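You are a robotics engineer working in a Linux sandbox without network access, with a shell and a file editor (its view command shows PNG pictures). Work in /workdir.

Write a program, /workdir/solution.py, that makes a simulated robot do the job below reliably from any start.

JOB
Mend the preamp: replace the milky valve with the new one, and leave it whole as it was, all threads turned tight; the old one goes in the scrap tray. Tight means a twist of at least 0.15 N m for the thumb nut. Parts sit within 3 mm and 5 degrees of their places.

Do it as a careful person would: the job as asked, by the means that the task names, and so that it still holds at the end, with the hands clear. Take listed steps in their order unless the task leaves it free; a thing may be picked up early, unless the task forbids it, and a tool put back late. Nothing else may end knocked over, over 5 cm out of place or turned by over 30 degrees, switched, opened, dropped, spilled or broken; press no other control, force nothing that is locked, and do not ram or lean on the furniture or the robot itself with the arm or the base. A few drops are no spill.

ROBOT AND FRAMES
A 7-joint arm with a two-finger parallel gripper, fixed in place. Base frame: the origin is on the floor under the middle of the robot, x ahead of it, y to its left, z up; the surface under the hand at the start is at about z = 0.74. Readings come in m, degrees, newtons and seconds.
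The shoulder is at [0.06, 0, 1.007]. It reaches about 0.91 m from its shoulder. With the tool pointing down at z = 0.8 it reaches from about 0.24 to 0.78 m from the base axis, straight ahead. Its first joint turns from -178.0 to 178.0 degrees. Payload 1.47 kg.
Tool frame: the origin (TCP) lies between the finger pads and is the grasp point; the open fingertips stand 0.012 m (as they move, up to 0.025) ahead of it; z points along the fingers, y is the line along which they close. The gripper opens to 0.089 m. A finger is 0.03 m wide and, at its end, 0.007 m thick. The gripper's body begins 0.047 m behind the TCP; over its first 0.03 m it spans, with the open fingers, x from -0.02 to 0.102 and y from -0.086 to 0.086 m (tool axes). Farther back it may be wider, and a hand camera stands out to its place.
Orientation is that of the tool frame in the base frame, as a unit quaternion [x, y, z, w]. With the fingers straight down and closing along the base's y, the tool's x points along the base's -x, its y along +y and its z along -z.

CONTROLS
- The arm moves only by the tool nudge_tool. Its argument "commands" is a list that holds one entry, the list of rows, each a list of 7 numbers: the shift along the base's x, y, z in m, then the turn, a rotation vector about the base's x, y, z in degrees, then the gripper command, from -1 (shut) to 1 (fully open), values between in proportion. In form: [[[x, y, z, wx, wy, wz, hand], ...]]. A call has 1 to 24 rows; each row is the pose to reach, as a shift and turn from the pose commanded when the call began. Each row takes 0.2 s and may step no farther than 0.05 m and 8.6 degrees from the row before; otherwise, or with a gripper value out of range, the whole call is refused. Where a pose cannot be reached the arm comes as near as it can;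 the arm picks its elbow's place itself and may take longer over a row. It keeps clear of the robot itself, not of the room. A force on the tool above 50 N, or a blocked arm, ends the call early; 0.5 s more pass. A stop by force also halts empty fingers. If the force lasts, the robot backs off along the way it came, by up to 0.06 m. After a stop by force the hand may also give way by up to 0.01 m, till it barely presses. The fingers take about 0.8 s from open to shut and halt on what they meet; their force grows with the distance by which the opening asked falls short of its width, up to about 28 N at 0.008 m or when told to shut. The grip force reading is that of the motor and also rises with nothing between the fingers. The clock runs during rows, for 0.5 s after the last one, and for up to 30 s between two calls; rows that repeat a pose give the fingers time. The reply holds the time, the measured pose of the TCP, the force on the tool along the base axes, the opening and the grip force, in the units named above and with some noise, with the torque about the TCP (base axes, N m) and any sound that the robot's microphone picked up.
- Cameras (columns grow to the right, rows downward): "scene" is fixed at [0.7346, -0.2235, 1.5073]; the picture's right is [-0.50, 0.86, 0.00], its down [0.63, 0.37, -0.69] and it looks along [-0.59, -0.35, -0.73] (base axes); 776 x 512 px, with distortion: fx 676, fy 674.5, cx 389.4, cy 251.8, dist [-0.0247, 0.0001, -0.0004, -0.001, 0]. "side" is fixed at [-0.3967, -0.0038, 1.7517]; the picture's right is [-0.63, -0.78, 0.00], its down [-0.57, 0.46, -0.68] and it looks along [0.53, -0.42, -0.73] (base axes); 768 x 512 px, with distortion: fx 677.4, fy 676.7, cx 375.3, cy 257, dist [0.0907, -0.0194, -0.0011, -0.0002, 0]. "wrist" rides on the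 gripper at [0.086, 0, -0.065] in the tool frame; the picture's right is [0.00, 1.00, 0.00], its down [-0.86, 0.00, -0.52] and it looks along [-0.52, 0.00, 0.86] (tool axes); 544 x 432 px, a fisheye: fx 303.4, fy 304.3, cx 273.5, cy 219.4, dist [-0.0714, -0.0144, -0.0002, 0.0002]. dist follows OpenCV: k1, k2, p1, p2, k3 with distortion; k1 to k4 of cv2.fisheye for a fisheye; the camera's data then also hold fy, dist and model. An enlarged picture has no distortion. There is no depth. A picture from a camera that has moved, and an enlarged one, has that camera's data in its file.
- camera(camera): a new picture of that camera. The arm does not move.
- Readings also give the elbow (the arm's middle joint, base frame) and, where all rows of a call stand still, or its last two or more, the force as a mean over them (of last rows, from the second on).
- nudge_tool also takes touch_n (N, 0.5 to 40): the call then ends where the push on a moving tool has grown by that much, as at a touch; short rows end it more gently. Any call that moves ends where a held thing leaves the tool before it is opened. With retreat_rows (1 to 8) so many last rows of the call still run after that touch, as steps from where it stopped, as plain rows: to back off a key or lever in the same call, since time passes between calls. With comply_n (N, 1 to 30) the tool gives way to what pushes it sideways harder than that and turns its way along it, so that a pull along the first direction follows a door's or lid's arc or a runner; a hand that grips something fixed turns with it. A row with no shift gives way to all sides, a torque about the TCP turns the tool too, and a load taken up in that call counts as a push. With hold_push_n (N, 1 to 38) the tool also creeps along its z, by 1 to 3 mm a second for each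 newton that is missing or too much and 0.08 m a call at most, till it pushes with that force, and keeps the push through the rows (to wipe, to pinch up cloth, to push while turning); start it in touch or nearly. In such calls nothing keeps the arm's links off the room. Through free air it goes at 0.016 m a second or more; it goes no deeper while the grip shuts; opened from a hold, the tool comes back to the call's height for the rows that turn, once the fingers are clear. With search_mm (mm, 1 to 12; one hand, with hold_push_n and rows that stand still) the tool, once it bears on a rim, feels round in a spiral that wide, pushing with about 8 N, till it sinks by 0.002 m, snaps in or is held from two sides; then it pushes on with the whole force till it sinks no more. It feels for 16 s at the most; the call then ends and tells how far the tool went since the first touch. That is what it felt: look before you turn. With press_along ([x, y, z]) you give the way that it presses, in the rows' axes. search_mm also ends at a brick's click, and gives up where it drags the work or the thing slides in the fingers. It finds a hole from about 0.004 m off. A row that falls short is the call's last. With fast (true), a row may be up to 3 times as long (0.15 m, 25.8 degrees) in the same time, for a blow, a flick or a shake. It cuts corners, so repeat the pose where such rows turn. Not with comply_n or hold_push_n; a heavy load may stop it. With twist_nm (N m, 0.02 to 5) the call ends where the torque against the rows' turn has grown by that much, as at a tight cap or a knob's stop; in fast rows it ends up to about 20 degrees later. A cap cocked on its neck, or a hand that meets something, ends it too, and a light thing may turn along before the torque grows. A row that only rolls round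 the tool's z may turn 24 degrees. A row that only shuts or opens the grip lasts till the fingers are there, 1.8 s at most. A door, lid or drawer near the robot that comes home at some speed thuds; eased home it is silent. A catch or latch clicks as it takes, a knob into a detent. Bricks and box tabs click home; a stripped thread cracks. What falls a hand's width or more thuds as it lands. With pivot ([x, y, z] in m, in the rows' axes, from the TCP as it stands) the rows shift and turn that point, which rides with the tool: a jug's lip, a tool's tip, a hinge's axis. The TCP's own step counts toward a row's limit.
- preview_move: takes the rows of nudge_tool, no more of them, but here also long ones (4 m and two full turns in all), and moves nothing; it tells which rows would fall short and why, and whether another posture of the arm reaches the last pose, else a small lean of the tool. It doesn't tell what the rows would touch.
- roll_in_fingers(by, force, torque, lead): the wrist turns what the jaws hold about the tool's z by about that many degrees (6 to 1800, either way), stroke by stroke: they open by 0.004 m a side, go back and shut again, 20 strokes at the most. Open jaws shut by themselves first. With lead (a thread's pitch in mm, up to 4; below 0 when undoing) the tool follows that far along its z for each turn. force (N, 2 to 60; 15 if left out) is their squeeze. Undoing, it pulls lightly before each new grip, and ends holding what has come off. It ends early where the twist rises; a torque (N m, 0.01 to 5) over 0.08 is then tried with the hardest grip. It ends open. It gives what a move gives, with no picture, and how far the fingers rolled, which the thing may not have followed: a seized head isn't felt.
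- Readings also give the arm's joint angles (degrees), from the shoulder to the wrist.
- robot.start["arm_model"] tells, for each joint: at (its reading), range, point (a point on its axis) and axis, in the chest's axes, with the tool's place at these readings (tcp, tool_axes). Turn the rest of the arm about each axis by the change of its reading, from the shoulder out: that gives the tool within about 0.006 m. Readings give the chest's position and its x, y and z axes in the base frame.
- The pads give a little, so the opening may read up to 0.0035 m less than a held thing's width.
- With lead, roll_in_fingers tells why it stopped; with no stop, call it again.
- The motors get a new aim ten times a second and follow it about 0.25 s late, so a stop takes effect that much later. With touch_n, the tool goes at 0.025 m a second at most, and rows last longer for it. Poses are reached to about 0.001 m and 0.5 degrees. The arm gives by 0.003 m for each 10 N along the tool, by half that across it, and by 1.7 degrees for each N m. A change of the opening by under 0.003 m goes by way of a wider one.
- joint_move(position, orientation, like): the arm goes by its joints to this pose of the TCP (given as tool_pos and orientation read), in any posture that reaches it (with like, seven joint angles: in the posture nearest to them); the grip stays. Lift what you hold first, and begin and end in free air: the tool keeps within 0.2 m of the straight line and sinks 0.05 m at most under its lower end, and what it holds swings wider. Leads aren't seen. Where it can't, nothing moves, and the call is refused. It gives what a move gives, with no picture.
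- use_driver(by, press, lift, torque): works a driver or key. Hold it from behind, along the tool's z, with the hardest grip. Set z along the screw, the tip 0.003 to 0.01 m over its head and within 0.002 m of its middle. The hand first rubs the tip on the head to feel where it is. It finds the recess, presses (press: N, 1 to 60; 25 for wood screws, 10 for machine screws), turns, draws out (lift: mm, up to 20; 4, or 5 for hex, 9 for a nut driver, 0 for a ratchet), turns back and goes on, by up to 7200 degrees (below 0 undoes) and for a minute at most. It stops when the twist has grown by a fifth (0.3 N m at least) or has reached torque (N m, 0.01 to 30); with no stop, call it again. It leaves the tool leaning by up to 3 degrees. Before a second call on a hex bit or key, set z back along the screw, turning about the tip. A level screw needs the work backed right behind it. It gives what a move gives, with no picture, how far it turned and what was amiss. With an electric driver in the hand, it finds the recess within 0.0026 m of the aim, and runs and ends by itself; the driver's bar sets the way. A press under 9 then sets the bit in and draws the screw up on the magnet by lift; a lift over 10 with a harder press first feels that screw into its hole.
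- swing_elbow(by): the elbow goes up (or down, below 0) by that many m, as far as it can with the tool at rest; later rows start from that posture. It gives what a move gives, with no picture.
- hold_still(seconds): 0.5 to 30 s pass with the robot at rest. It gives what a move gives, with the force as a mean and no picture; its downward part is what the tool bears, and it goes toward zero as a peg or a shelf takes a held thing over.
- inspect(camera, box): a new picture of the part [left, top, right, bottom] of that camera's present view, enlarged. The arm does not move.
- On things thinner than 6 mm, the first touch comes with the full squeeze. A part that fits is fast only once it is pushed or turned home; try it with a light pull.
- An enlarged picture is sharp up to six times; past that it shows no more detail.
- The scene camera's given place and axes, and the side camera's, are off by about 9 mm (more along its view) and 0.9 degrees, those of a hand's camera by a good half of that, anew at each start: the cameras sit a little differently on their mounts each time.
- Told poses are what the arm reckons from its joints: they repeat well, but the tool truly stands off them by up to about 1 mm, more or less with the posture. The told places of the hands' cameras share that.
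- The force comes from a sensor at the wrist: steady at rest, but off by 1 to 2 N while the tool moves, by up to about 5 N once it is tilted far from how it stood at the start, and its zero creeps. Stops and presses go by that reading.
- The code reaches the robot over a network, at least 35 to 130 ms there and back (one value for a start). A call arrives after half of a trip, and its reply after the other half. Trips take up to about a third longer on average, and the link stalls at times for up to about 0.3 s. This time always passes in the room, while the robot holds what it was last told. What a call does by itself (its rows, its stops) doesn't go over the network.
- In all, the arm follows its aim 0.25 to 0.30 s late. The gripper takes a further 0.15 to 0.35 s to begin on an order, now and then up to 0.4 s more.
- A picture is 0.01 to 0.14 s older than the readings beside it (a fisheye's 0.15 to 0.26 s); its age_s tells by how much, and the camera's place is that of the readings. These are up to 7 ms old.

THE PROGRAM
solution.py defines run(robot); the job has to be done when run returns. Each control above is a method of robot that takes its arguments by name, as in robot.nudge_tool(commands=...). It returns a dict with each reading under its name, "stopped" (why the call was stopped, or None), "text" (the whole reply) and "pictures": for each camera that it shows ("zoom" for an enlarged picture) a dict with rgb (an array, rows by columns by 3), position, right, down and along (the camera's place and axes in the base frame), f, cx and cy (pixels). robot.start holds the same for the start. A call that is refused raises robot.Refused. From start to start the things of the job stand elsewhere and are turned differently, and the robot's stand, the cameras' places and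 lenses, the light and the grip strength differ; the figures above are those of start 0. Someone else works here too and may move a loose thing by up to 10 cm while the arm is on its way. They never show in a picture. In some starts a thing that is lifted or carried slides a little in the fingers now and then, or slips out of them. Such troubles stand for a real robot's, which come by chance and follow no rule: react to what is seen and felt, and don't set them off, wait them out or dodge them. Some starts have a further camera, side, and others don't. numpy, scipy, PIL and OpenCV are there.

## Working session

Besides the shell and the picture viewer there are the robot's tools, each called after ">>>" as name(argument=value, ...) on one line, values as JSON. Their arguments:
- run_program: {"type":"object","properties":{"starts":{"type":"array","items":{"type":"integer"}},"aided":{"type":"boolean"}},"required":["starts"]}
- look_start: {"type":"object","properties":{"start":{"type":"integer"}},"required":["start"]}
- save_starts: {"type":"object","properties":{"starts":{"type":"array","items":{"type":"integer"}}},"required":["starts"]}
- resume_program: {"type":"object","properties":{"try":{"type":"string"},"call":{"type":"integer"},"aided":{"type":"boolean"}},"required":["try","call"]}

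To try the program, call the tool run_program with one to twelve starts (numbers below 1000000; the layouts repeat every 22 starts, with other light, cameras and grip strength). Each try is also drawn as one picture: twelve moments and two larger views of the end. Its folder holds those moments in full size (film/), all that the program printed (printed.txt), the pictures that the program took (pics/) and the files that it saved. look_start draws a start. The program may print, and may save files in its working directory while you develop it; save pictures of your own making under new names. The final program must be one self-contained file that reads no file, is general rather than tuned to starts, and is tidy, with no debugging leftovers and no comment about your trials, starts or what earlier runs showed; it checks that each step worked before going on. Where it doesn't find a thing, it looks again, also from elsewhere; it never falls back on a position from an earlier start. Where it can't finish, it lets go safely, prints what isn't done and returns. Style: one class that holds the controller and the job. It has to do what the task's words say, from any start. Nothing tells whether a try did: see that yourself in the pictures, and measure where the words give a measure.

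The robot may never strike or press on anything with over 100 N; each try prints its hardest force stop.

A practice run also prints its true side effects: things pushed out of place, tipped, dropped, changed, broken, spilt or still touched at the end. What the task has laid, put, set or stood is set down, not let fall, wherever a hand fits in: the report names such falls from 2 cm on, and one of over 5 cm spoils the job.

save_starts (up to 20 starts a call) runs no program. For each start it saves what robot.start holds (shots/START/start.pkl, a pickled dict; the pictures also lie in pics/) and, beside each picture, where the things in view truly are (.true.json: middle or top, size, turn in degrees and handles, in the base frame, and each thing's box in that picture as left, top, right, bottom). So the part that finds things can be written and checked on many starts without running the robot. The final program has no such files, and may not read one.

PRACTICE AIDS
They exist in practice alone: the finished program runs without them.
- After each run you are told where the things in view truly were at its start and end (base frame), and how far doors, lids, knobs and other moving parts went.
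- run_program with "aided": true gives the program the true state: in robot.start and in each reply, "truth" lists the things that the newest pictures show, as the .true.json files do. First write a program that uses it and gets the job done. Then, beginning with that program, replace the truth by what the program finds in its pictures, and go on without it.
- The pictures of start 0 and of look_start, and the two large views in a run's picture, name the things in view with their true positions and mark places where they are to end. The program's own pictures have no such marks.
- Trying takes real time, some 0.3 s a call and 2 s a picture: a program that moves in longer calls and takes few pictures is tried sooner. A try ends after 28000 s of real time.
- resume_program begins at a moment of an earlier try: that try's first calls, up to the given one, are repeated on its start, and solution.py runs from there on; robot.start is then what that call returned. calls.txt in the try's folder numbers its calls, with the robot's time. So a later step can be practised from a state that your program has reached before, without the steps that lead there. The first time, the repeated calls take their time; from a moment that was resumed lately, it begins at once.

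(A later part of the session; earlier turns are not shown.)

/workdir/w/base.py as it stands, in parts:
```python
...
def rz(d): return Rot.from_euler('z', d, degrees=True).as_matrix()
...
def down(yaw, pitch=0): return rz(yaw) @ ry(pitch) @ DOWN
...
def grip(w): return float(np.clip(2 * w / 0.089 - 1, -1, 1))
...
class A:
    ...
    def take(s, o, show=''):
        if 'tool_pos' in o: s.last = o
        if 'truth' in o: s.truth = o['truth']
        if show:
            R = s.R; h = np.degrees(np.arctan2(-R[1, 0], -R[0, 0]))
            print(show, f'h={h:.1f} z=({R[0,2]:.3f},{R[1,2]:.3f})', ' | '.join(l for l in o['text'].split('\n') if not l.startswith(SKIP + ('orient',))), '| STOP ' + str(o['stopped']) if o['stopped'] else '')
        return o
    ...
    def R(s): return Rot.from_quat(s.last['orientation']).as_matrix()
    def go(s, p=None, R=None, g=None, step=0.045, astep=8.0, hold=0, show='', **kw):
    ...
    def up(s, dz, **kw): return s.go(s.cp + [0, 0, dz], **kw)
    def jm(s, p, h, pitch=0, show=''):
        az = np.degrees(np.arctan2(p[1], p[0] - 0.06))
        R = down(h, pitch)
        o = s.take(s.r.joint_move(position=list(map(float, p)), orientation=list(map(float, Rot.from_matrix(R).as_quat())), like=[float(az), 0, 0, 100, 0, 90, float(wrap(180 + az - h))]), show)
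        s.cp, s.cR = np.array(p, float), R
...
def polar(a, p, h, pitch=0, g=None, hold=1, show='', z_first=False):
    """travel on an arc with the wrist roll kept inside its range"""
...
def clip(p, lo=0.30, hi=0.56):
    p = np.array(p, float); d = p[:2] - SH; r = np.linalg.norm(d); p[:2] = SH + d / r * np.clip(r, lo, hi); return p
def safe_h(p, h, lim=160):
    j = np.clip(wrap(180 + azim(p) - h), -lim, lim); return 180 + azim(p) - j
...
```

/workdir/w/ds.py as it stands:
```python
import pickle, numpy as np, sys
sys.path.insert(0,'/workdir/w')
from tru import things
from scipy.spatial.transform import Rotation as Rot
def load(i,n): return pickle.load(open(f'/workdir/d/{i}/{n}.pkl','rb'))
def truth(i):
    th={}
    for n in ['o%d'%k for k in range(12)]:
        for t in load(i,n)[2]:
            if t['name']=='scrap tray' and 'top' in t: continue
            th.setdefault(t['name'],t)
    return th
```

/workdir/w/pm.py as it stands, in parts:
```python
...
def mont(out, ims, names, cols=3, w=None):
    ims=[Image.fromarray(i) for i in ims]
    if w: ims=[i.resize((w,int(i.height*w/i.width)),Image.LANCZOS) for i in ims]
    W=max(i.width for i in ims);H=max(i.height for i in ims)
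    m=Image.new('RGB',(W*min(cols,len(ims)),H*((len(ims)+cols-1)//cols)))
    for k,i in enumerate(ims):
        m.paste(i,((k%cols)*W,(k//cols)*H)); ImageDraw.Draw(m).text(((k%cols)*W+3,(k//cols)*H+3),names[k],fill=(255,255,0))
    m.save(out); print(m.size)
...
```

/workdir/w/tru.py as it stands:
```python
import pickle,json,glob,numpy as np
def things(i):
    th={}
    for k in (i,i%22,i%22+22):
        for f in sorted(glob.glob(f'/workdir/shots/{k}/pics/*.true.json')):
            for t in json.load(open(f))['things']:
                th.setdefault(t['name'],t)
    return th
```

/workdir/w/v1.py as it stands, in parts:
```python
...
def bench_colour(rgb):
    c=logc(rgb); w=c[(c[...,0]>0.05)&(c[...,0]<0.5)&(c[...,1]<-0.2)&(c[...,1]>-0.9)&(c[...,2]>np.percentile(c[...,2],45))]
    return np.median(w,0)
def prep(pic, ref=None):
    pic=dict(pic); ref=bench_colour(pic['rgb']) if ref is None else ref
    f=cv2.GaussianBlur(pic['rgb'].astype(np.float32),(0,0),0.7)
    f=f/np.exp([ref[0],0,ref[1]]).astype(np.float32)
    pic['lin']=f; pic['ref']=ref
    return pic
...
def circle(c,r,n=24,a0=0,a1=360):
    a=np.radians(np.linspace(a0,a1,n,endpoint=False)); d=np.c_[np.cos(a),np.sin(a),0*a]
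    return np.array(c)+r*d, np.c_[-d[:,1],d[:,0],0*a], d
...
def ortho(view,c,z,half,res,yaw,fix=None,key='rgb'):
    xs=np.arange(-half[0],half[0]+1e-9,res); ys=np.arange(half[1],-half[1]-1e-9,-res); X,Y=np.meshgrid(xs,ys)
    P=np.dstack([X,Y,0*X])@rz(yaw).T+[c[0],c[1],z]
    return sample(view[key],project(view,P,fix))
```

View /workdir/w/m.png

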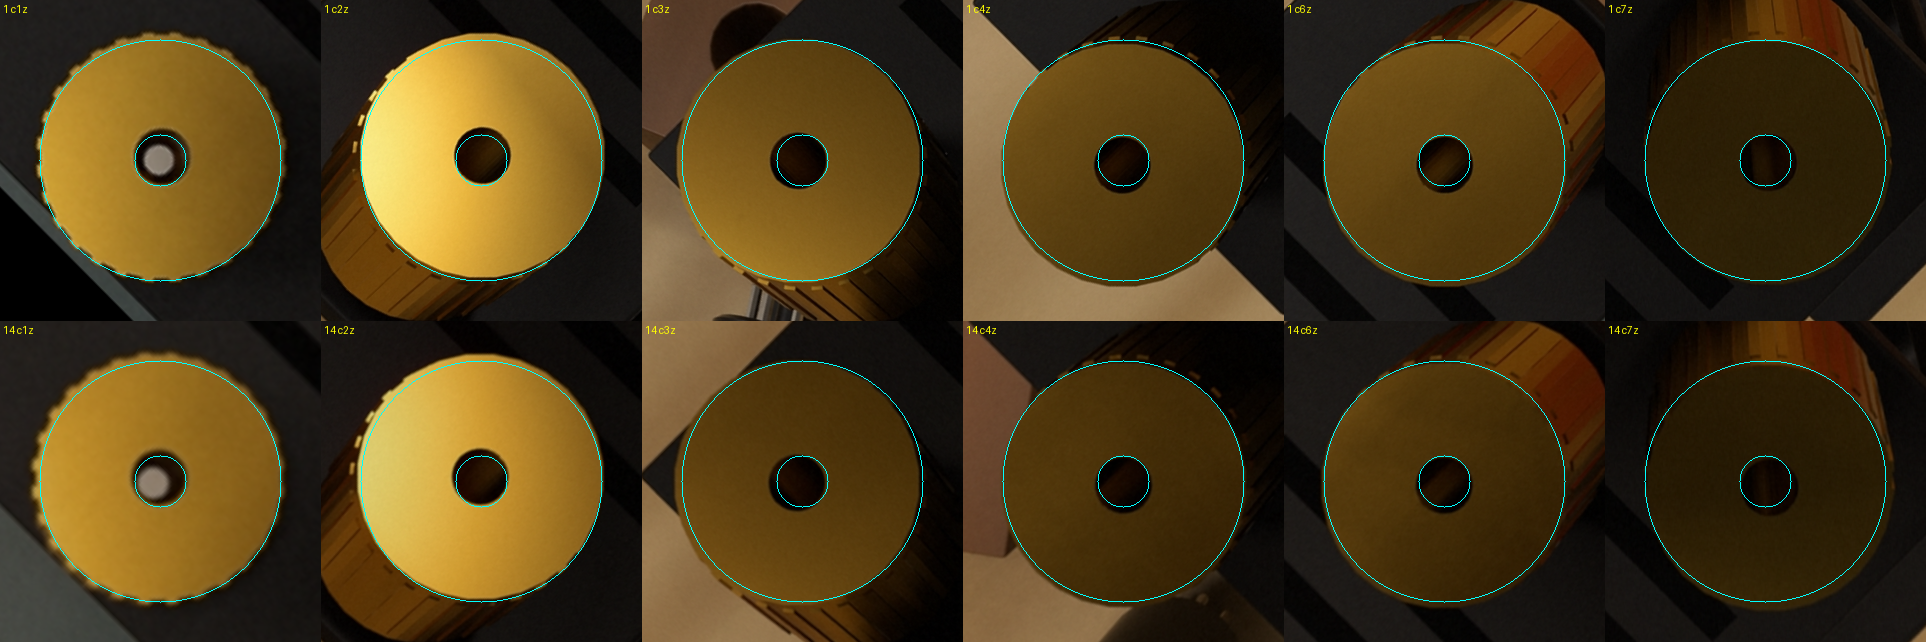

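View /workdir/w/m2.png

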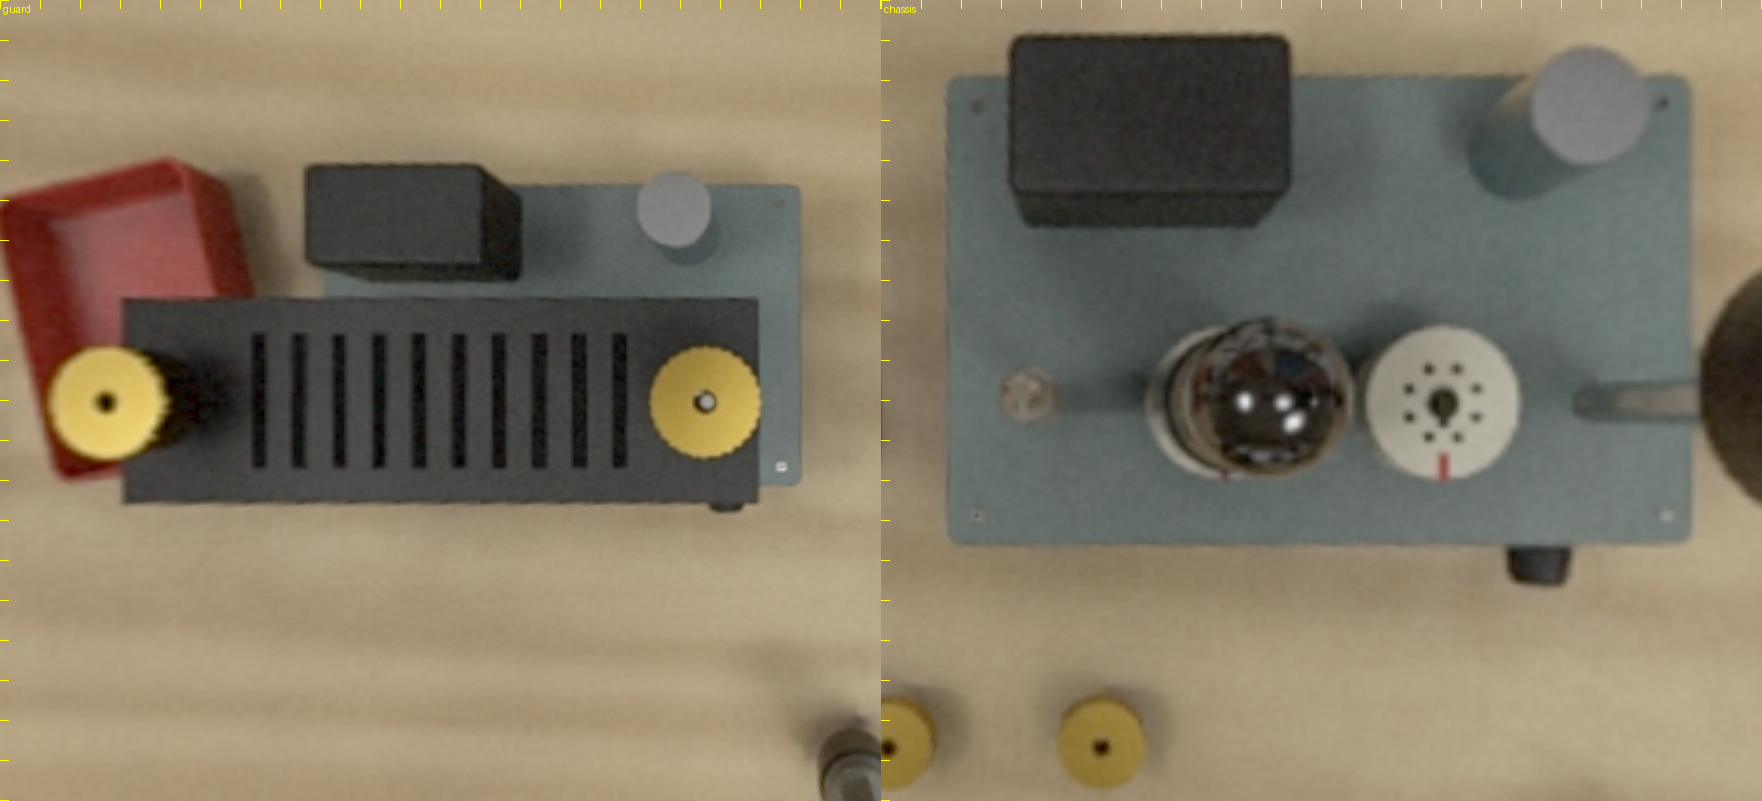

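```bash
cd /workdir; cat > w/t3.py <<'E'
import sys,time; sys.path.insert(0,'w')
from ds import *; from v1 import *
cal=pickle.load(open('w/cal.pkl','rb'))
TEAL=np.array([1,-.5,-.5])
def rect(c,hx,hy,nx,ny,trim=0.8):
    P=[];T=[];O=[]
    for s in(-1,1):
        for t in np.linspace(-trim,trim,nx): P.append([t*hx,s*hy,0]);T.append([1,0,0]);O.append([0,s,0])
        for t in np.linspace(-trim,trim,ny): P.append([s*hx,t*hy,0]);T.append([0,1,0]);O.append([s,0,0])
    return np.array(P)+c,np.array(T,float),np.array(O,float)
def hidden(P,cam,lo,hi):
    d=P-cam; t0=(lo-cam)/d; t1=(hi-cam)/d
    return np.minimum(t0,t1).max(1)<np.maximum(t0,t1).min(1)
names='x y yaw rh gx gy sw sl cx cy0 cy1 cz gdx gdy nz'.split()
res=[]
for i in range(0,22,2):
    x=cal[i]; V=[prep(load(i,f'c{k}')[0]) for k in range(8)]+[prep(load(i,f'o{k}')[0]) for k in (1,5,8)]
    for v in V: v['cam']=(v['position']-[x[0],x[1],0])@rz(np.degrees(x[2]))
    def model(p,v):
        parts=[]
        for s in(-1,1):
            if v['cam'][2]<1.1: parts.append((*circle([s*.068,0,0.9],p[3],16),[DARK]*16))
        P,T,O=rect([p[12],p[13],p[14]],p[4],p[5],12,4); parts.append((P,T,O,[DARK]*len(P)))
        if v['cam'][2]<1.1:
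          for k in range(10):
            P,T,O=rect([p[12]-.045+.01*k,p[13],p[14]],p[6],p[7],1,2,0.6); P[[0,3],0]+=0.6*p[6]; parts.append((P,T,O,[DARK]*len(P)))
        P,T,O=rect([0,(p[9]+p[10])/2,p[11]],p[8],(p[10]-p[9])/2,16,12,0.9)
        if 'keep' not in v:
            k=((v['cam']-P)*O).sum(1)<-0.005
            for lo,hi in(([-.084,-.03,.83],[.084,.03,.9]),([-.075,.035,.78],[-.005,.08,.835]),([.035,.04,.78],[.075,.075,.83])): k&=~hidden(P,v['cam'],np.array(lo),np.array(hi))
            v['keep']=k
        k=v['keep']; parts.append((P[k],T[k],O[k],np.tile(TEAL,(k.sum(),1))))
        P,T,O,W=[np.concatenate(q) for q in zip(*parts)]; R=rz(np.degrees(p[2]))
        return P@R.T+[p[0],p[1],0],T@R.T,O@R.T,W
    p0=[*x[:3],.0027,.08,.026,.00175,.0168,.094,-.036,.082,.783,0,0,.884,*x[6:]]
    sig=[.01,.01,.05]+[.002]*12+[.005]*3+[.01]*3
    p,q,e=fit(V,model,p0,sig,[.002,.0015,.001,.0007],cal=True)
    print(i,(p[:2]-x[:2]).round(4)*1e3,(p[3:15]*1e3).round(1),(p[15:18]*1e3).round(1),(x[6:9]*1e3).round(1),round(q,2),round(e*1e3,2)); res.append(p)
print(dict(zip(names,(np.mean(res,0)*1e3).round(2))))
E
python3 w/t3.py
```

```text
0 [0.1 0. ] [  2.6  79.8  25.8   1.9  16.9  93.9 -35.1  82.8 783.3   0.   -0.  884.2] [-3.1 -0.3  7.1] [-3.  -0.1  7.1] 0.78 0.22
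2 [0.  0.1] [  2.6  79.8  25.7   1.9  16.9  93.6 -35.4  81.8 785.3   0.    0.  884.2] [ 1.7  0.7 -4. ] [ 1.8  0.9 -4.1] 0.7 0.25
4 [-0. -0.] [ 2.500e+00  7.980e+01  2.550e+01  1.800e+00  1.690e+01  9.390e+01
 -3.540e+01  8.280e+01  7.832e+02  1.000e-01 -1.000e-01  8.841e+02] [-0.4 -0.8 -4.2] [-0.4 -1.  -4.3] 0.69 0.24
6 [ 0. -0.] [ 2.500e+00  8.000e+01  2.580e+01  1.900e+00  1.700e+01  9.440e+01
 -3.610e+01  8.300e+01  7.827e+02  0.000e+00 -1.000e-01  8.840e+02] [4.2 0.6 2.7] [4.7 0.4 2.9] 0.63 0.26
8 [ 0. -0.] [  2.5  79.8  25.6   1.8  16.9  93.8 -35.1  82.4 783.2   0.   -0.  884.1] [ 1.9 -1.7  8.8] [ 1.7 -1.5  8.5] 0.78 0.21
10 [0.  0.1] [ 2.600e+00  7.990e+01  2.580e+01  1.900e+00  1.690e+01  9.420e+01
 -3.500e+01  8.320e+01  7.824e+02  0.000e+00  1.000e-01  8.840e+02] [ 2.7 -2.5  0.6] [ 2.9 -2.5  0.5] 0.79 0.2
12 [ 0. -0.] [ 2.500e+00  7.980e+01  2.570e+01  1.900e+00  1.690e+01  9.400e+01
 -3.540e+01  8.280e+01  7.829e+02 -1.000e-01  0.000e+00  8.841e+02] [ 3.8  1.2 -0.2] [ 4.3  1.5 -0.3] 0.71 0.23
14 [0.  0.1] [ 2.600e+00  8.010e+01  2.580e+01  1.900e+00  1.690e+01  9.430e+01
 -3.510e+01  8.310e+01  7.825e+02  1.000e-01  0.000e+00  8.841e+02] [ 1.5 -1.9 -8.2] [ 1.7 -2.1 -8.4] 0.75 0.21
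16 [-0.  0.] [  2.6  79.9  25.7   1.9  16.9  93.8 -35.   83.  781.7   0.    0.  884.2] [-0.4 -4.9 -1.6] [-0.4 -4.6 -1.5] 0.76 0.22
18 [-0.1 -0.2] [ 2.700e+00  7.980e+01  2.580e+01  1.900e+00  1.690e+01  9.410e+01
 -3.550e+01  8.330e+01  7.812e+02  0.000e+00  1.000e-01  8.841e+02] [-1.6  2.8 10. ] [-1.5  2.8  9.6] 0.71 0.23
20 [-0. -0.] [  2.6  79.7  25.7   1.9  16.9  94.  -35.1  82.7 783.5  -0.    0.  884.3] [1.2 0.5 5.1] [1.2 0.4 5.1] 0.77 0.22
{'x': np.float64(457.23), 'y': np.float64(-268.6), 'yaw': np.float64(-2355.88), 'rh': np.float64(2.58), 'gx': np.float64(79.85), 'gy': np.float64(25.73), 'sw': np.float64(1.9), 'sl': np.float64(16.92), 'cx': np.float64(93.99), 'cy0': np.float64(-35.31), 'cy1': np.float64(82.81), 'cz': np.float64(782.9), 'gdx': np.float64(0.03), 'gdy': np.float64(0.0), 'nz': np.float64(884.13)}
```

```bash
cd /workdir; cat > w/t4.py <<'E'
exec(open('w/t3.py').read().split("names=")[0])
np.set_printoptions(suppress=True,linewidth=200)
def local(v,c):
    parts=[]
    for s in(-1,1): parts.append((*circle([s*.068,0,0.9],.0026,16),[DARK]*16))
    P,T,O=rect([0,0,.884],.0798,.0258,12,4); parts.append((P,T,O,[DARK]*len(P)))
    for k in range(10):
        P,T,O=rect([-.045+.01*k,0,.884],.0019,.0169,1,2,0.6); P[[0,3],0]+=0.6*.0019; parts.append((P,T,O,[DARK]*len(P)))
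    return [np.concatenate(q) for q in zip(*parts)]
M=local(0,0)
def model(p,v):
    R=rz(np.degrees(p[2])); return M[0]@R.T+[p[0],p[1],p[3]],M[1]@R.T,M[2]@R.T,M[3]
for i in (0,1,2,5,14):
    x=cal[i]; V=[prep(load(i,f'c{k}')[0]) for k in range(8)]
    p,q,e=fit(V,model,[*x[:3],0,*x[6:]],[.01,.01,.05,1e-6]+[.01]*3+[.015]*3,[.002,.0015,.001,.0007],cal=True); print(i,round(q,2),round(e*1e3,2))
    for k,v in enumerate(V):
        r,q,e=fit([v],model,p[:4],[.01,.01,.05,.01],[.001,.0007,.0005],fix=p[4:]); d=r-p[:4]
        h=np.degrees(np.arctan2(v['along'][1],v['along'][0])); rd=load(i,f'c{k}')[1]
        print('  ',k,'base',(d[[0,1,3]]*1e3).round(2),'tool',(rz(-h)@d[[0,1,3]]*1e3).round(2)[:2],'yaw',np.degrees(d[2]).round(2),round(q,2),round(e*1e3,2),'j7',rd['joint angles'][6],v['age_s'])
E
python3 w/t4.py
```

```text
0 0.81 0.21
   0 base [-0.32 -0.09 -0.03] tool [-0.16 -0.29] yaw -0.03 0.8 0.18 j7 150.8 0.218
   1 base [0.02 0.06 0.23] tool [0.02 0.06] yaw -0.02 0.97 0.16 j7 105.6 0.202
   2 base [-0.2   0.11  0.44] tool [-0.2   0.11] yaw 0.07 0.88 0.16 j7 98.3 0.203
   3 base [ 0.16  0.1  -0.47] tool [ 0.1  -0.16] yaw -0.01 0.85 0.16 j7 8.8 0.204
   4 base [-0.2   0.03 -0.14] tool [ 0.2  -0.03] yaw 0.05 0.71 0.1 j7 -79.9 0.198
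   5 base [ 0.02 -0.07 -0.23] tool [-0.02  0.07] yaw 0.01 0.95 0.16 j7 -72.1 0.213
   6 base [0.21 0.03 0.13] tool [-0.21 -0.03] yaw 0.01 0.91 0.17 j7 -62.0 0.194
   7 base [-0.21 -0.13 -0.22] tool [ 0.24 -0.08] yaw -0.05 0.62 0.22 j7 -111.3 0.207
1 0.81 0.2
   0 base [-0.04  0.02 -0.19] tool [-0.04  0.02] yaw -0.01 0.82 0.16 j7 146.2 0.203
   1 base [ 0.11 -0.11  0.24] tool [ 0.   -0.16] yaw -0.02 0.96 0.16 j7 102.4 0.208
   2 base [-0.17 -0.02  0.31] tool [-0.14  0.11] yaw 0.02 0.87 0.18 j7 95.2 0.223
   3 base [ 0.05  0.04 -0.13] tool [-0.01 -0.06] yaw 0.02 0.85 0.16 j7 8.1 0.209
   4 base [-0.11 -0.16 -0.4 ] tool [0.19 0.03] yaw -0.01 0.67 0.11 j7 -79.8 0.205
   5 base [-0.08 -0.05 -0.45] tool [ 0.1  -0.02] yaw 0.04 0.96 0.15 j7 -72.7 0.2
   6 base [-0.19 -0.36 -0.2 ] tool [0.4  0.12] yaw 0.01 0.9 0.17 j7 -65.6 0.192
   7 base [-0.29 -0.02 -0.21] tool [-0.01 -0.29] yaw -0.11 0.63 0.2 j7 -113.3 0.217
2 0.73 0.23
   0 base [-0.01 -0.16 -0.37] tool [-0.01 -0.16] yaw 0.02 0.75 0.22 j7 146.2 0.213
   1 base [ 0.13  0.21 -0.31] tool [0.24 0.05] yaw 0.06 0.9 0.21 j7 102.4 0.222
   2 base [ 0.28  0.52 -0.67] tool [0.57 0.16] yaw 0.12 0.71 0.21 j7 95.0 0.21
   3 base [ 0.09  0.62 -0.51] tool [ 0.37 -0.51] yaw -0.19 0.79 0.19 j7 7.7 0.226
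   4 base [ 0.03 -0.01 -0.32] tool [-0.01  0.03] yaw -0.04 0.71 0.13 j7 -79.7 0.202
   5 base [ 0.06 -0.1   0.1 ] tool [0.03 0.12] yaw 0.07 0.95 0.17 j7 -72.6 0.223
   6 base [0.36 0.44 0.8 ] tool [-0.57 -0.06] yaw -0.08 0.92 0.21 j7 -65.7 0.233
   7 base [0.16 0.05 0.03] tool [-0.04  0.16] yaw -0.03 0.55 0.24 j7 -113.3 0.232
5 0.7 0.22
   0 base [ 0.11 -0.23 -0.34] tool [ 0.24 -0.08] yaw -0.03 0.78 0.18 j7 157.7 0.234
   1 base [-0.42 -0.16  0.48] tool [-0.42 -0.16] yaw -0.03 0.94 0.17 j7 114.4 0.229
   2 base [ 0.57  0.27 -0.28] tool [0.57 0.26] yaw 0.09 0.71 0.2 j7 107.1 0.217
   3 base [ 0.41  0.76 -0.85] tool [ 0.76 -0.42] yaw -0.23 0.76 0.18 j7 21.0 0.232
   4 base [-0.09 -0.1  -0.09] tool [0.09 0.1 ] yaw -0.01 0.59 0.11 j7 -63.7 0.234
   5 base [0.14 0.01 0.23] tool [-0.14 -0.01] yaw -0.0 0.95 0.15 j7 -58.0 0.218
   6 base [0.15 0.09 0.25] tool [-0.15 -0.09] yaw 0.04 0.8 0.19 j7 -49.8 0.214
   7 base [ 0.38 -0.03  0.05] tool [-0.22  0.31] yaw -0.04 0.52 0.2 j7 -96.7 0.242
14 0.81 0.19
   0 base [-0.01  0.04  0.06] tool [-0.01  0.04] yaw 0.01 0.8 0.14 j7 131.7 0.241
   1 base [-0.03 -0.12  0.24] tool [-0.1  -0.06] yaw 0.09 0.93 0.18 j7 87.9 0.236
   2 base [ 0.1   0.17 -0.09] tool [0.19 0.04] yaw 0.02 0.81 0.19 j7 80.9 0.255
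   3 base [ 0.02 -0.29  0.14] tool [-0.21  0.19] yaw 0.01 0.85 0.16 j7 -4.6 0.24
   4 base [0.1  0.15 0.14] tool [-0.18 -0.04] yaw -0.04 0.73 0.11 j7 -89.7 0.254
   5 base [-0.03 -0.06  0.14] tool [0.07 0.02] yaw 0.0 0.9 0.16 j7 -83.7 0.23
   6 base [-0.05  0.08 -0.23] tool [-0.02 -0.1 ] yaw 0.01 0.87 0.17 j7 -76.4 0.226
   7 base [0.07 0.17 0.51] tool [-0.17  0.08] yaw -0.01 0.6 0.19 j7 -123.1 0.244
```

```bash
cd /workdir; cat > w/t5.py <<'E'
import sys,os; sys.path.insert(0,'w')
from ds import *; from v1 import *; from pm import mont
np.set_printoptions(suppress=True,linewidth=200)
for i in range(22):
    s=''
    for k in range(3):
        if not os.path.exists(f'd/{i}/h{k}z.pkl'): continue
        o=[]
        for n in (f'h{k}',f'h{k}z'):
            p,r,t=load(i,n); t=[q for q in t if q['name']=='new valve'][0]; R=Rot.from_quat(r['orientation']).as_matrix()
            o.append(np.r_[R.T@(np.array(t['centre'])-r['tool_pos'])*1e3,t['yaw'],t['tilt']])
        d=o[1]-o[0]; s+=f"  {d[:3].round(0)} y{d[3]:.0f} t{o[0][4]:.0f}>{o[1][4]:.0f}"
    if s: print(i,s)
cal=pickle.load(open('w/cal.pkl','rb')); ims=[]
for i,n in((1,'v1z'),(6,'v0z'),(6,'v2z'),(1,'v0z')):
    p,r,t=load(i,n); t=[q for q in t if q['name']=='new valve'][0]; print(t)
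    v=prep(p,bench_colour(load(i,'o1')[0]['rgb']))
    o=ortho(v,t['centre'],0.7555,(0.05,0.05),0.0002,t['yaw'],cal[i][6:]); o=(255*(o/255.)**0.6).astype(np.uint8)
    for u in range(0,501,25): cv2.line(o,(u,0),(u,6+6*(u%50==0)),(255,255,0)); cv2.line(o,(0,u),(6+6*(u%50==0),u),(255,255,0))
    ims.append(o)
mont('w/m.png',ims,['']*4,4,None)
E
python3 w/t5.py
```

```text
0   [ 0. -0.  1.] y0 t0>0  [-0.  0. -0.] y0 t1>1  [0. 0. 0.] y0 t0>0
2   [-0. -1. -1.] y0 t0>0  [-0. -0.  1.] y0 t1>1  [ 0. -1.  0.] y0 t0>0
3   [0. 1. 0.] y0 t0>0
7   [ 1. -0.  1.] y0 t0>0  [ 1. -0.  0.] y0 t0>0  [ 0. -0.  1.] y0 t1>1
8   [-0.  1.  1.] y0 t0>0  [ 1.  0. -0.] y0 t1>1  [0. 0. 1.] y0 t1>1
9   [1. 0. 0.] y0 t0>0  [2. 1. 3.] y-3 t1>0  [0. 0. 2.] y0 t0>0
11   [1. 0. 0.] y0 t0>0  [-0.  0.  0.] y-1 t1>0
12   [0. 0. 1.] y0 t0>0  [0. 1. 1.] y0 t0>0  [-0. -0.  0.] y0 t0>0
13   [0. 0. 0.] y0 t0>0  [-0. -1.  0.] y0 t0>0  [ 0. -0.  0.] y0 t0>0
14   [-0.  0. -0.] y0 t0>0
15   [1. 0. 1.] y0 t0>0  [ 0. -1.  3.] y0 t0>0
16   [-1. -0.  0.] y0 t0>0
17   [-0.  0.  1.] y-8 t0>0  [0. 1. 1.] y0 t1>1  [ 0.  2. -0.] y0 t0>0
19   [1. 0. 1.] y0 t1>1  [ 1. -1. -0.] y0 t1>1
20   [ 0. -1.  1.] y0 t0>0  [1. 0. 1.] y0 t1>1  [ 0. -0.  1.] y0 t0>0
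21   [ 1. -1. -0.] y0 t0>0  [-0. -1.  0.] y0 t1>1  [ 1. -1.  0.] y0 t0>0
{'name': 'new valve', 'centre': [0.43, -0.33, 0.755], 'size': [0.032, 0.031, 0.085], 'yaw': 158.0, 'tilt': 92, 'foot_top_z': [0.735, 0.776]}
{'name': 'new valve', 'centre': [0.298, -0.354, 0.755], 'size': [0.032, 0.031, 0.085], 'yaw': -104.0, 'tilt': 92, 'foot_top_z': [0.733, 0.778]}
{'name': 'new valve', 'centre': [0.298, -0.354, 0.755], 'size': [0.032, 0.031, 0.085], 'yaw': -104.0, 'tilt': 92, 'foot_top_z': [0.733, 0.778]}
{'name': 'new valve', 'centre': [0.43, -0.33, 0.755], 'size': [0.032, 0.031, 0.085], 'yaw': 158.0, 'tilt': 92, 'foot_top_z': [0.735, 0.776]}
(2004, 501)
```

View /workdir/w/m.png

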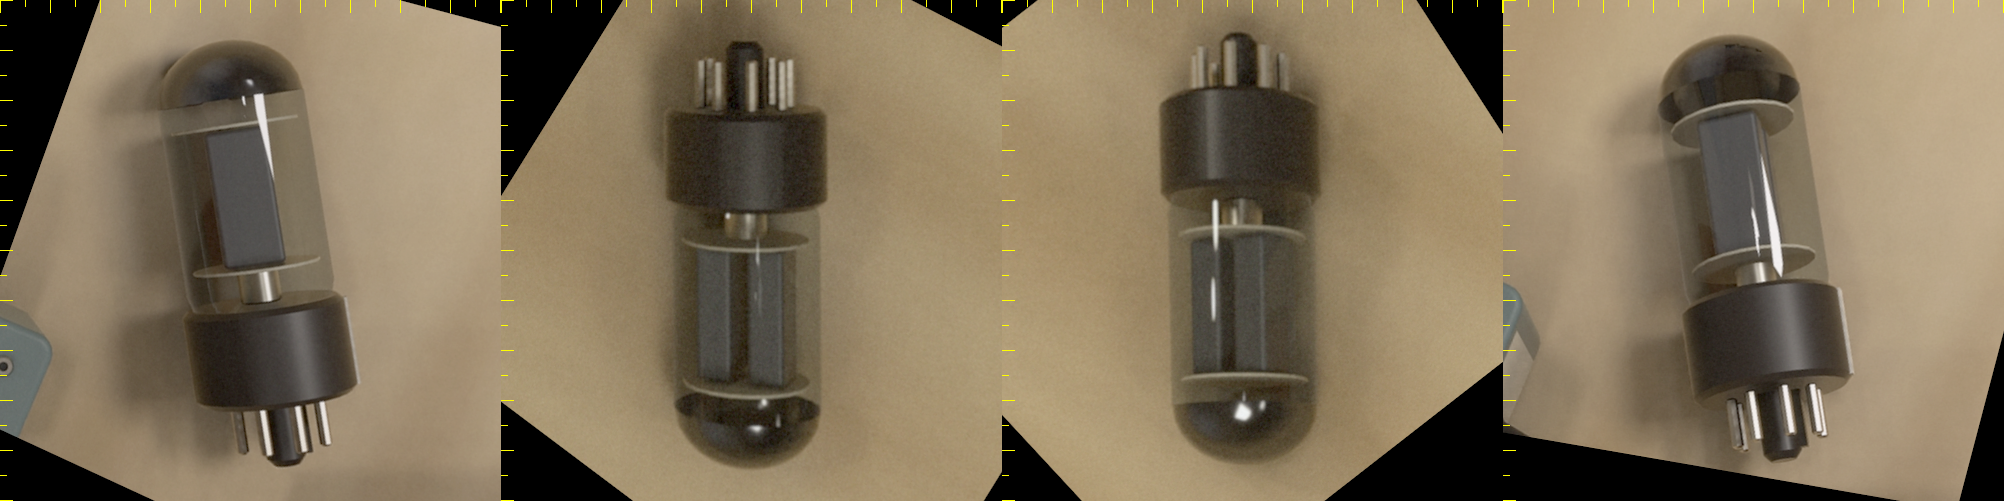

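```bash
cd /workdir; cp solution.py w/collect.py; cat w/base.py > solution.py; cat >> solution.py <<'E'

def run(robot):
    a = A(robot); log = open('log.txt', 'w')
    def P(*x): print(*x, file=log, flush=True)
    T = {}
    def see():
        for t in getattr(a, 'truth', []): T[t['name']] = t
        return T.get('new valve')
    see(); G = np.array(T['valve guard']['centre']); yaw = T['valve guard']['yaw']
    a.go([*a.cp[:2], 1.16]); p = clip(G + rz(yaw) @ [0.0, -0.1, 0]); p[2] = 1.14
    a.jm(p, safe_h(p, yaw + 20)); a.take(robot.camera(camera='wrist')); t = see()
    V = np.array(t['centre']) * [1, 1, 0]; loc = rz(-yaw) @ (V - G)
    h = safe_h(V, yaw + 80)
    if loc[0] > 0.2: h = yaw + 15
    elif loc[1] < -0.1: h = safe_h(V, yaw + 45)
    polar(a, clip(V + [0, 0, 1.03], hi=0.66), h, g=grip(0.05))
    a.go(V + [0, 0, 0.88], down(h), hold=2); a.take(robot.camera(camera='wrist'))
    a.go(V + [0, 0, 0.809], touch_n=5)
    rng = np.random.default_rng(int(abs(V[0] * 1e4)))
    res = []
    for k in range(20):
        t = see()
        if t['tilt'] > 6: break
        V = np.array(t['centre']) * [1, 1, 0]
        a.go(V + [0, 0, 0.809]); a.go(g=-1); z0 = a.p[2]; a.up(0.012); f0 = a.last['ft_force'][2]
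        m = 'BCDE'[k % 4] if k < 16 else 'A'
        if m == 'A': a.go(V + [0, 0, 0.80], step=0.005, touch_n=2); steps = [0.05]
        if m == 'B': a.go(V + [0, 0, 0.805], step=0.001, touch_n=2); steps = [0.05]
        if m == 'C': a.go(V + [0, 0, z0 - 0.001], step=0.004, hold=2); steps = [0.05]
        if m == 'D': a.go(V + [0, 0, z0 - 0.001], step=0.004, hold=2); steps = [0.0255, 0.029, 0.033, 0.05]
        if m == 'E': a.go(V + [0, 0, z0 - 0.001], step=0.004, hold=2); steps = [0.0315, 0.05]
        s = f"{m} z{(a.p[2]-z0)*1e3:.1f} F{np.round(np.array(a.last['ft_force'])-[0,0,f0],1)} t{see()['tilt']}"
        tl = []
        for w in steps:
            a.go(g=grip(w)); s += f" | o{a.last['opening']} g{a.last['grip_force']} F{a.last['ft_force'][2]-f0:.1f} t{see()['tilt']}"; tl.append(see()['tilt'])
        for j in range(3): a.take(robot.hold_still(seconds=0.5)); s += f" {see()['tilt']}"; tl.append(see()['tilt'])
        P(s); res.append(m + str(max(tl)))
    print(' '.join(res))
E
```

```text
(no output)
```

>>> run_program(starts=[0,11,14,16,19,21], aided=true)

```text
start 0: the program ran to its end; ended at 226 s after 183 calls; force stops 0; side effects: none; picture: runs/011_start0/film.png
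truly, at the start (base frame, m): valve guard middle [0.195, -0.506, 0.859], turned -180.0 degrees; thumb nut middle [0.263, -0.506, 0.892], turned -180.0 degrees; thumb nut middle [0.127, -0.506, 0.892], turned -180.0 degrees; valve middle [0.221, -0.506, 0.828], turned -180.0 degrees; new valve middle [0.077, -0.345, 0.782], turned 108.0 degrees; milky valve middle [0.169, -0.506, 0.828], turned -180.0 degrees; scrap tray top [0.385, -0.537, 0.744], turned -167.0 degrees
truly, at the end (base frame, m): valve guard middle [0.195, -0.506, 0.859], turned -180.0 degrees; thumb nut middle [0.263, -0.506, 0.892], turned -180.0 degrees; thumb nut middle [0.127, -0.506, 0.892], turned -180.0 degrees; valve middle [0.221, -0.506, 0.828], turned -180.0 degrees; new valve middle [0.079, -0.349, 0.782], turned 97.0 degrees; milky valve middle [0.169, -0.506, 0.828], turned -180.0 degrees; scrap tray top [0.385, -0.537, 0.744], turned -167.0 degrees; preamp gain knob middle [0.131, -0.463, 0.764], turned to -140.0 degrees (shut -140.0, open 140.0); valve holder middle [-0.007, -0.445, 0.751], turned -149.0 degrees; valve preamp middle [0.195, -0.53, 0.817], turned -180.0 degrees; stand stem middle [-0.16, -0.445, 0.78], turned 180.0 degrees; shield holder middle [-0.13, -0.535, 0.752], turned -130.0 degrees; pop shield middle [-0.13, -0.535, 0.869], turned -130.0 degrees; scrap tray middle [0.385, -0.537, 0.754], turned -167.0 degrees; stand base middle [-0.278, -0.49, 0.758], turned -180.0 degrees
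truly, parts that move: preamp gain knob turns from -140 (shut) to 140 (open) degrees: -140 at the start, -140 to -140 on the way, -140 at the end
B0 C0 D0 E0 B1 C0 D0 E0 B0 C0 D0 E0 B0 C0 D0 E0 A0 A0 A0 A0

start 11: the program ran to its end; ended at 234 s after 183 calls; force stops 0; side effects: none; picture: runs/011_start11/film.png
truly, at the start (base frame, m): valve guard middle [0.531, -0.397, 0.859], turned -135.0 degrees; thumb nut middle [0.579, -0.349, 0.892], turned -135.0 degrees; thumb nut middle [0.483, -0.445, 0.892], turned -135.0 degrees; valve middle [0.549, -0.378, 0.828], turned -135.0 degrees; new valve middle [0.365, -0.575, 0.782], turned -67.0 degrees; milky valve middle [0.513, -0.415, 0.828], turned -135.0 degrees; scrap tray top [0.609, -0.229, 0.744], turned -130.0 degrees; pop shield middle [0.322, -0.647, 0.869], turned -85.0 degrees; stand stem middle [0.237, -0.605, 0.78], turned -135.0 degrees; valve holder middle [0.346, -0.415, 0.751], turned -146.0 degrees
truly, at the end (base frame, m): valve guard middle [0.531, -0.397, 0.859], turned -135.0 degrees; thumb nut middle [0.579, -0.349, 0.892], turned -135.0 degrees; thumb nut middle [0.483, -0.445, 0.892], turned -135.0 degrees; valve middle [0.549, -0.378, 0.828], turned -135.0 degrees; new valve middle [0.369, -0.578, 0.782], turned -68.0 degrees; milky valve middle [0.513, -0.415, 0.828], turned -135.0 degrees; scrap tray top [0.609, -0.229, 0.744], turned -130.0 degrees; shield holder middle [0.322, -0.647, 0.752], turned -85.0 degrees; pop shield middle [0.322, -0.647, 0.869], turned -85.0 degrees; stand stem middle [0.237, -0.605, 0.78], turned -135.0 degrees; valve holder middle [0.346, -0.415, 0.751], turned -146.0 degrees; preamp gain knob middle [0.456, -0.412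, 0.764], turned to -140.0 degrees (shut -140.0, open 140.0); stand base middle [0.185, -0.72, 0.758], turned -135.0 degrees; valve preamp middle [0.548, -0.414, 0.817], turned -135.0 degrees; leaflet middle [0.398, -0.929, 0.873], turned -135.0 degrees; leaflet middle [0.736, -0.587, 0.873], turned -121.0 degrees
truly, parts that move: preamp gain knob turns from -140 (shut) to 140 (open) degrees: -140 at the start, -140 to -140 on the way, -140 at the end
B0 C1 D0 E0 B0 C0 D1 E0 B0 C0 D1 E0 B0 C0 D0 E0 A0 A0 A0 A0

start 14: the program ran to its end; ended at 68 s after 51 calls; force stops 0; side effects: none; picture: runs/011_start14/film.png
truly, at the start (base frame, m): valve guard middle [0.496, -0.432, 0.859], turned -135.0 degrees; thumb nut middle [0.544, -0.384, 0.892], turned -135.0 degrees; thumb nut middle [0.447, -0.48, 0.892], turned -135.0 degrees; valve middle [0.514, -0.414, 0.828], turned -135.0 degrees; new valve middle [0.378, -0.599, 0.782], turned -35.0 degrees; milky valve middle [0.477, -0.451, 0.828], turned -135.0 degrees; scrap tray top [0.64, -0.342, 0.744], turned -134.0 degrees
truly, at the end (base frame, m): valve guard middle [0.496, -0.432, 0.859], turned -135.0 degrees; thumb nut middle [0.544, -0.384, 0.892], turned -135.0 degrees; thumb nut middle [0.447, -0.48, 0.892], turned -135.0 degrees; valve middle [0.514, -0.414, 0.828], turned -135.0 degrees; new valve middle [0.498, -0.734, 0.756], turned -42.0 degrees; milky valve middle [0.477, -0.451, 0.828], turned -135.0 degrees; scrap tray top [0.64, -0.342, 0.744], turned -134.0 degrees; valve holder middle [0.322, -0.539, 0.751], turned -99.0 degrees; shield holder middle [0.286, -0.682, 0.752], turned -85.0 degrees; pop shield middle [0.286, -0.682, 0.869], turned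 -85.0 degrees; preamp gain knob middle [0.42, -0.447, 0.764], turned to -140.0 degrees (shut -140.0, open 140.0); stand stem middle [0.201, -0.64, 0.78], turned -135.0 degrees; valve preamp middle [0.513, -0.449, 0.817], turned -135.0 degrees; stand base middle [0.15, -0.755, 0.758], turned -135.0 degrees; leaflet middle [0.711, -0.625, 0.873], turned -116.0 degrees; leaflet middle [0.363, -0.964, 0.873], turned -135.0 degrees
truly, parts that move: preamp gain knob turns from -140 (shut) to 140 (open) degrees: -140 at the start, -140 to -140 on the way, -140 at the end
B0 C0 D0 E0 B92

start 16: the program ran to its end; ended at 27 s after 15 calls; force stops 0; side effects: none; picture: runs/011_start16/film.png
truly, at the start (base frame, m): valve guard middle [0.556, 0.095, 0.859], turned -90.0 degrees; thumb nut middle [0.556, 0.163, 0.892], turned -90.0 degrees; thumb nut middle [0.556, 0.027, 0.892], turned -90.0 degrees; valve middle [0.556, 0.121, 0.828], turned -90.0 degrees; new valve middle [0.484, -0.152, 0.782], turned -136.0 degrees; milky valve middle [0.556, 0.069, 0.828], turned -90.0 degrees; scrap tray top [0.545, 0.293, 0.744], turned -63.0 degrees; pop shield middle [0.585, -0.23, 0.869], turned -40.0 degrees; preamp gain knob middle [0.513, 0.031, 0.764], turned to -140.0 degrees (shut -140.0, open 140.0); valve preamp middle [0.58, 0.095, 0.817], turned -90.0 degrees; stand stem middle [0.495, -0.26, 0.78], turned -90.0 degrees; valve holder middle [0.667, -0.071, 0.751], turned -78.0 degrees; shield holder middle [0.585, -0.23, 0.752], turned -40.0 degrees
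truly, at the end (base frame, m): valve guard middle [0.556, 0.095, 0.859], turned -90.0 degrees; thumb nut middle [0.556, 0.163, 0.892], turned -90.0 degrees; thumb nut middle [0.556, 0.027, 0.892], turned -90.0 degrees; valve middle [0.556, 0.121, 0.828], turned -90.0 degrees; new valve middle [0.44, -0.107, 0.756], turned -136.0 degrees; milky valve middle [0.556, 0.069, 0.828], turned -90.0 degrees; scrap tray top [0.545, 0.293, 0.744], turned -63.0 degrees; stand stem middle [0.495, -0.26, 0.78], turned -90.0 degrees; shield holder middle [0.585, -0.23, 0.752], turned -40.0 degrees; pop shield middle [0.585, -0.23, 0.869], turned -40.0 degrees; preamp gain knob middle [0.513, 0.031, 0.764], turned to -140.0 degrees (shut -140.0, open 140.0); valve holder middle [0.667, -0.071, 0.751], turned -78.0 degrees; stand base middle [0.54, -0.378, 0.758], turned -90.0 degrees; valve preamp middle [0.58, 0.095, 0.817], turned -90.0 degrees; leaflet middle [0.839, -0.375, 0.873], turned -90.0 degrees
truly, parts that move: preamp gain knob turns from -140 (shut) to 140 (open) degrees: -140 at the start, -140 to -140 on the way, -140 at the end
B92

start 19: the program ran to its end; ended at 241 s after 184 calls; force stops 0; side effects: none; picture: runs/011_start19/film.png
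truly, at the start (base frame, m): valve guard middle [0.496, -0.361, 0.859], turned -135.0 degrees; thumb nut middle [0.544, -0.313, 0.892], turned -135.0 degrees; thumb nut middle [0.448, -0.41, 0.892], turned -135.0 degrees; valve middle [0.514, -0.343, 0.828], turned -135.0 degrees; new valve middle [0.392, -0.483, 0.782], turned 45.0 degrees; milky valve middle [0.477, -0.38, 0.828], turned -135.0 degrees; scrap tray top [0.632, -0.261, 0.744], turned -138.0 degrees
truly, at the end (base frame, m): valve guard middle [0.496, -0.361, 0.859], turned -135.0 degrees; thumb nut middle [0.544, -0.313, 0.892], turned -135.0 degrees; thumb nut middle [0.448, -0.41, 0.892], turned -135.0 degrees; valve middle [0.514, -0.343, 0.828], turned -135.0 degrees; new valve middle [0.449, -0.545, 0.756], turned 42.0 degrees; milky valve middle [0.477, -0.38, 0.828], turned -135.0 degrees; scrap tray top [0.632, -0.261, 0.744], turned -138.0 degrees; preamp gain knob middle [0.42, -0.376, 0.764], turned to -140.0 degrees (shut -140.0, open 140.0); valve preamp middle [0.513, -0.378, 0.817], turned -135.0 degrees; valve holder middle [0.39, -0.329, 0.751], turned -161.0 degrees; shield holder middle [0.286, -0.612, 0.752], turned -85.0 degrees; pop shield middle [0.286, -0.612, 0.869], turned -85.0 degrees; stand stem middle [0.201, -0.569, 0.78], turned -135.0 degrees; leaflet middle [0.691, -0.503, 0.873], turned -131.0 degrees; stand base middle [0.15, -0.685, 0.758], turned -135.0 degrees; scrap tray middle [0.632, -0.261, 0.754], turned -138.0 degrees
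truly, parts that move: preamp gain knob turns from -140 (shut) to 140 (open) degrees: -140 at the start, -140 to -140 on the way, -140 at the end
B0 C0 D0 E0 B0 C0 D0 E0 B0 C0 D0 E1 B0 C0 D0 E0 A0 A0 A0 A92

start 21: the program ran to its end; ended at 171 s after 131 calls; force stops 0; side effects: valve new is still touched; picture: runs/011_start21/film.png
truly, at the start (base frame, m): valve guard middle [0.531, -0.326, 0.859], turned -135.0 degrees; thumb nut middle [0.579, -0.278, 0.892], turned -135.0 degrees; thumb nut middle [0.483, -0.374, 0.892], turned -135.0 degrees; valve middle [0.549, -0.308, 0.828], turned -135.0 degrees; new valve middle [0.45, -0.242, 0.782], turned -110.0 degrees; milky valve middle [0.513, -0.344, 0.828], turned -135.0 degrees; scrap tray top [0.648, -0.19, 0.744], turned -122.0 degrees
truly, at the end (base frame, m): valve guard middle [0.531, -0.326, 0.859], turned -135.0 degrees; thumb nut middle [0.579, -0.278, 0.892], turned -135.0 degrees; thumb nut middle [0.483, -0.374, 0.892], turned -135.0 degrees; valve middle [0.549, -0.308, 0.828], turned -135.0 degrees; new valve middle [0.441, -0.241, 0.782], turned -113.0 degrees; milky valve middle [0.513, -0.344, 0.828], turned -135.0 degrees; scrap tray top [0.648, -0.19, 0.744], turned -122.0 degrees; preamp gain knob middle [0.456, -0.341, 0.764], turned to -140.0 degrees (shut -140.0, open 140.0); valve preamp middle [0.548, -0.343, 0.817], turned -135.0 degrees; scrap tray middle [0.648, -0.19, 0.754], turned -122.0 degrees; valve holder middle [0.441, -0.465, 0.751], turned -162.0 degrees; yellow synth lead middle [0.754, -0.116, 0.743]; pop shield middle [0.322, -0.576, 0.869], turned -85.0 degrees; yellow synth plug middle [0.829, -0.209, 0.747], turned -131.0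 degrees; yellow synth plug middle [0.856, -0.177, 0.747], turned -131.0 degrees; leaflet middle [0.812, -0.507, 0.873], turned -138.0 degrees
truly, parts that move: preamp gain knob turns from -140 (shut) to 140 (open) degrees: -140 at the start, -140 to -140 on the way, -140 at the end
B0 C0 D1 E0 B0 C0 D1 E0 B0 C0 D0 E0 B0 C10
```

```bash
cd /workdir; for i in 14 16; do cat runs/011_start$i/log.txt; done; tail -5 runs/011_start19/log.txt; tail -4 runs/011_start21/log.txt; cat runs/011_start*/log.txt | grep '^[AB]' | cut -c1-32 | tr '\n' ';'
```

```text
B z0.0 F[ 0.1 -0.2  0.5] t0 | o0.0497 g0.0 F0.2 t0 0 0 0
C z0.1 F[ 0.4 -0.7  2.6] t0 | o0.0504 g0.0 F0.9 t0 0 0 0
D z-0.4 F[-0.2  0.   1.3] t0 | o0.0289 g9.8 F0.6 t0 | o0.0289 g0.2 F1.0 t0 | o0.0328 g0.1 F0.8 t0 | o0.0497 g0.1 F0.6 t0 0 0 0
E z0.1 F[ 0.2 -0.5  1.9] t0 | o0.0316 g0.0 F0.8 t0 | o0.0504 g0.0 F1.1 t0 0 0 0
B z0.1 F[ 0.  -0.1  1.1] t0 | o0.0504 g0.1 F0.9 t12 92 92 92
B z0.0 F[ 0.1 -0.1  0.6] t0 | o0.0496 g0.0 F0.8 t71 92 92 92
E z-0.1 F[-0.2  0.1  2.4] t0 | o0.0312 g0.0 F0.2 t0 | o0.0502 g0.1 F0.1 t0 0 0 0
A z-0.1 F[-0.7 -0.1  0.7] t0 | o0.0502 g0.0 F0.4 t0 0 0 0
A z-0.1 F[-0.5  0.1  1.1] t0 | o0.0502 g0.1 F0.7 t0 0 0 0
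A z-0.2 F[-0.6 -0.3  0.9] t0 | o0.0502 g0.1 F0.3 t0 0 0 0
A z0.4 F[-0.6  0.1  0.9] t0 | o0.0502 g0.1 F0.6 t49 92 92 92
D z0.1 F[ 0.4 -0.4  2.7] t0 | o0.0284 g9.0 F3.3 t0 | o0.0292 g0.0 F0.4 t0 | o0.0332 g0.0 F0.4 t0 | o0.0504 g0.0 F0.3 t0 0 0 0
E z0.0 F[-0.6  0.2  3.2] t0 | o0.0312 g0.1 F0.2 t0 | o0.0504 g0.1 F0.1 t0 0 0 0
B z-0.1 F[ 0.2 -0.4  0.5] t0 | o0.0504 g0.1 F0.3 t0 0 0 0
C z-0.1 F[-0.2 -0.3  2. ] t0 | o0.0504 g0.1 F-0.4 t9 10 10 10
B z0.1 F[-0.2  0.   0.5] t0 | o0;B z0.1 F[0.1 0.  0.8] t0 | o0.04;B z-0.1 F[ 0.2 -0.5  0.8] t0 | o;B z8.5 F[-0.1  0.1  0.6] t0 | o0;A z0.8 F[ 0.1 -0.6  0.6] t0 | o0;A z-0.2 F[-0.1  0.1  0.7] t0 | o;A z0.3 F[0.3 0.1 0.9] t0 | o0.04;A z0.1 F[0.  0.1 0.4] t1 | o0.04;B z0.2 F[0.  0.1 0.8] t0 | o0.04;B z0.1 F[0.1 0.1 0.7] t1 | o0.05;B z-0.1 F[-0.1  0.   0.6] t1 | o;B z0.1 F[0.1 0.1 1. ] t1 | o0.04;A z0.2 F[0.  0.2 1. ] t1 | o0.04;A z-0.1 F[0.1 0.2 0.9] t1 | o0.0;A z-0.5 F[0.3 0.4 0.9] t1 | o0.0;A z0.2 F[-0.1  0.5  1. ] t1 | o0;B z0.0 F[ 0.1 -0.2  0.5] t0 | o0;B z0.1 F[ 0.  -0.1  1.1] t0 | o0;B z0.0 F[ 0.1 -0.1  0.6] t0 | o0;B z-0.1 F[ 0.1 -0.2  1.1] t0 | o;B z-0.2 F[ 0.  -0.2  0.7] t0 | o;B z0.2 F[-0.1 -0.3  0.6] t1 | o0;B z0.2 F[-0.4 -0.3  0.8] t0 | o0;A z-0.1 F[-0.7 -0.1  0.7] t0 | o;A z-0.1 F[-0.5  0.1  1.1] t0 | o;A z-0.2 F[-0.6 -0.3  0.9] t0 | o;A z0.4 F[-0.6  0.1  0.9] t0 | o0;B z0.0 F[ 0.  -0.1  0.3] t0 | o0;B z-0.1 F[ 0.2 -0.1  0.3] t0 | o;B z-0.1 F[-0.1 -0.4  0.3] t0 | o;B z-0.1 F[ 0.2 -0.4  0.5] t0 | o;
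```

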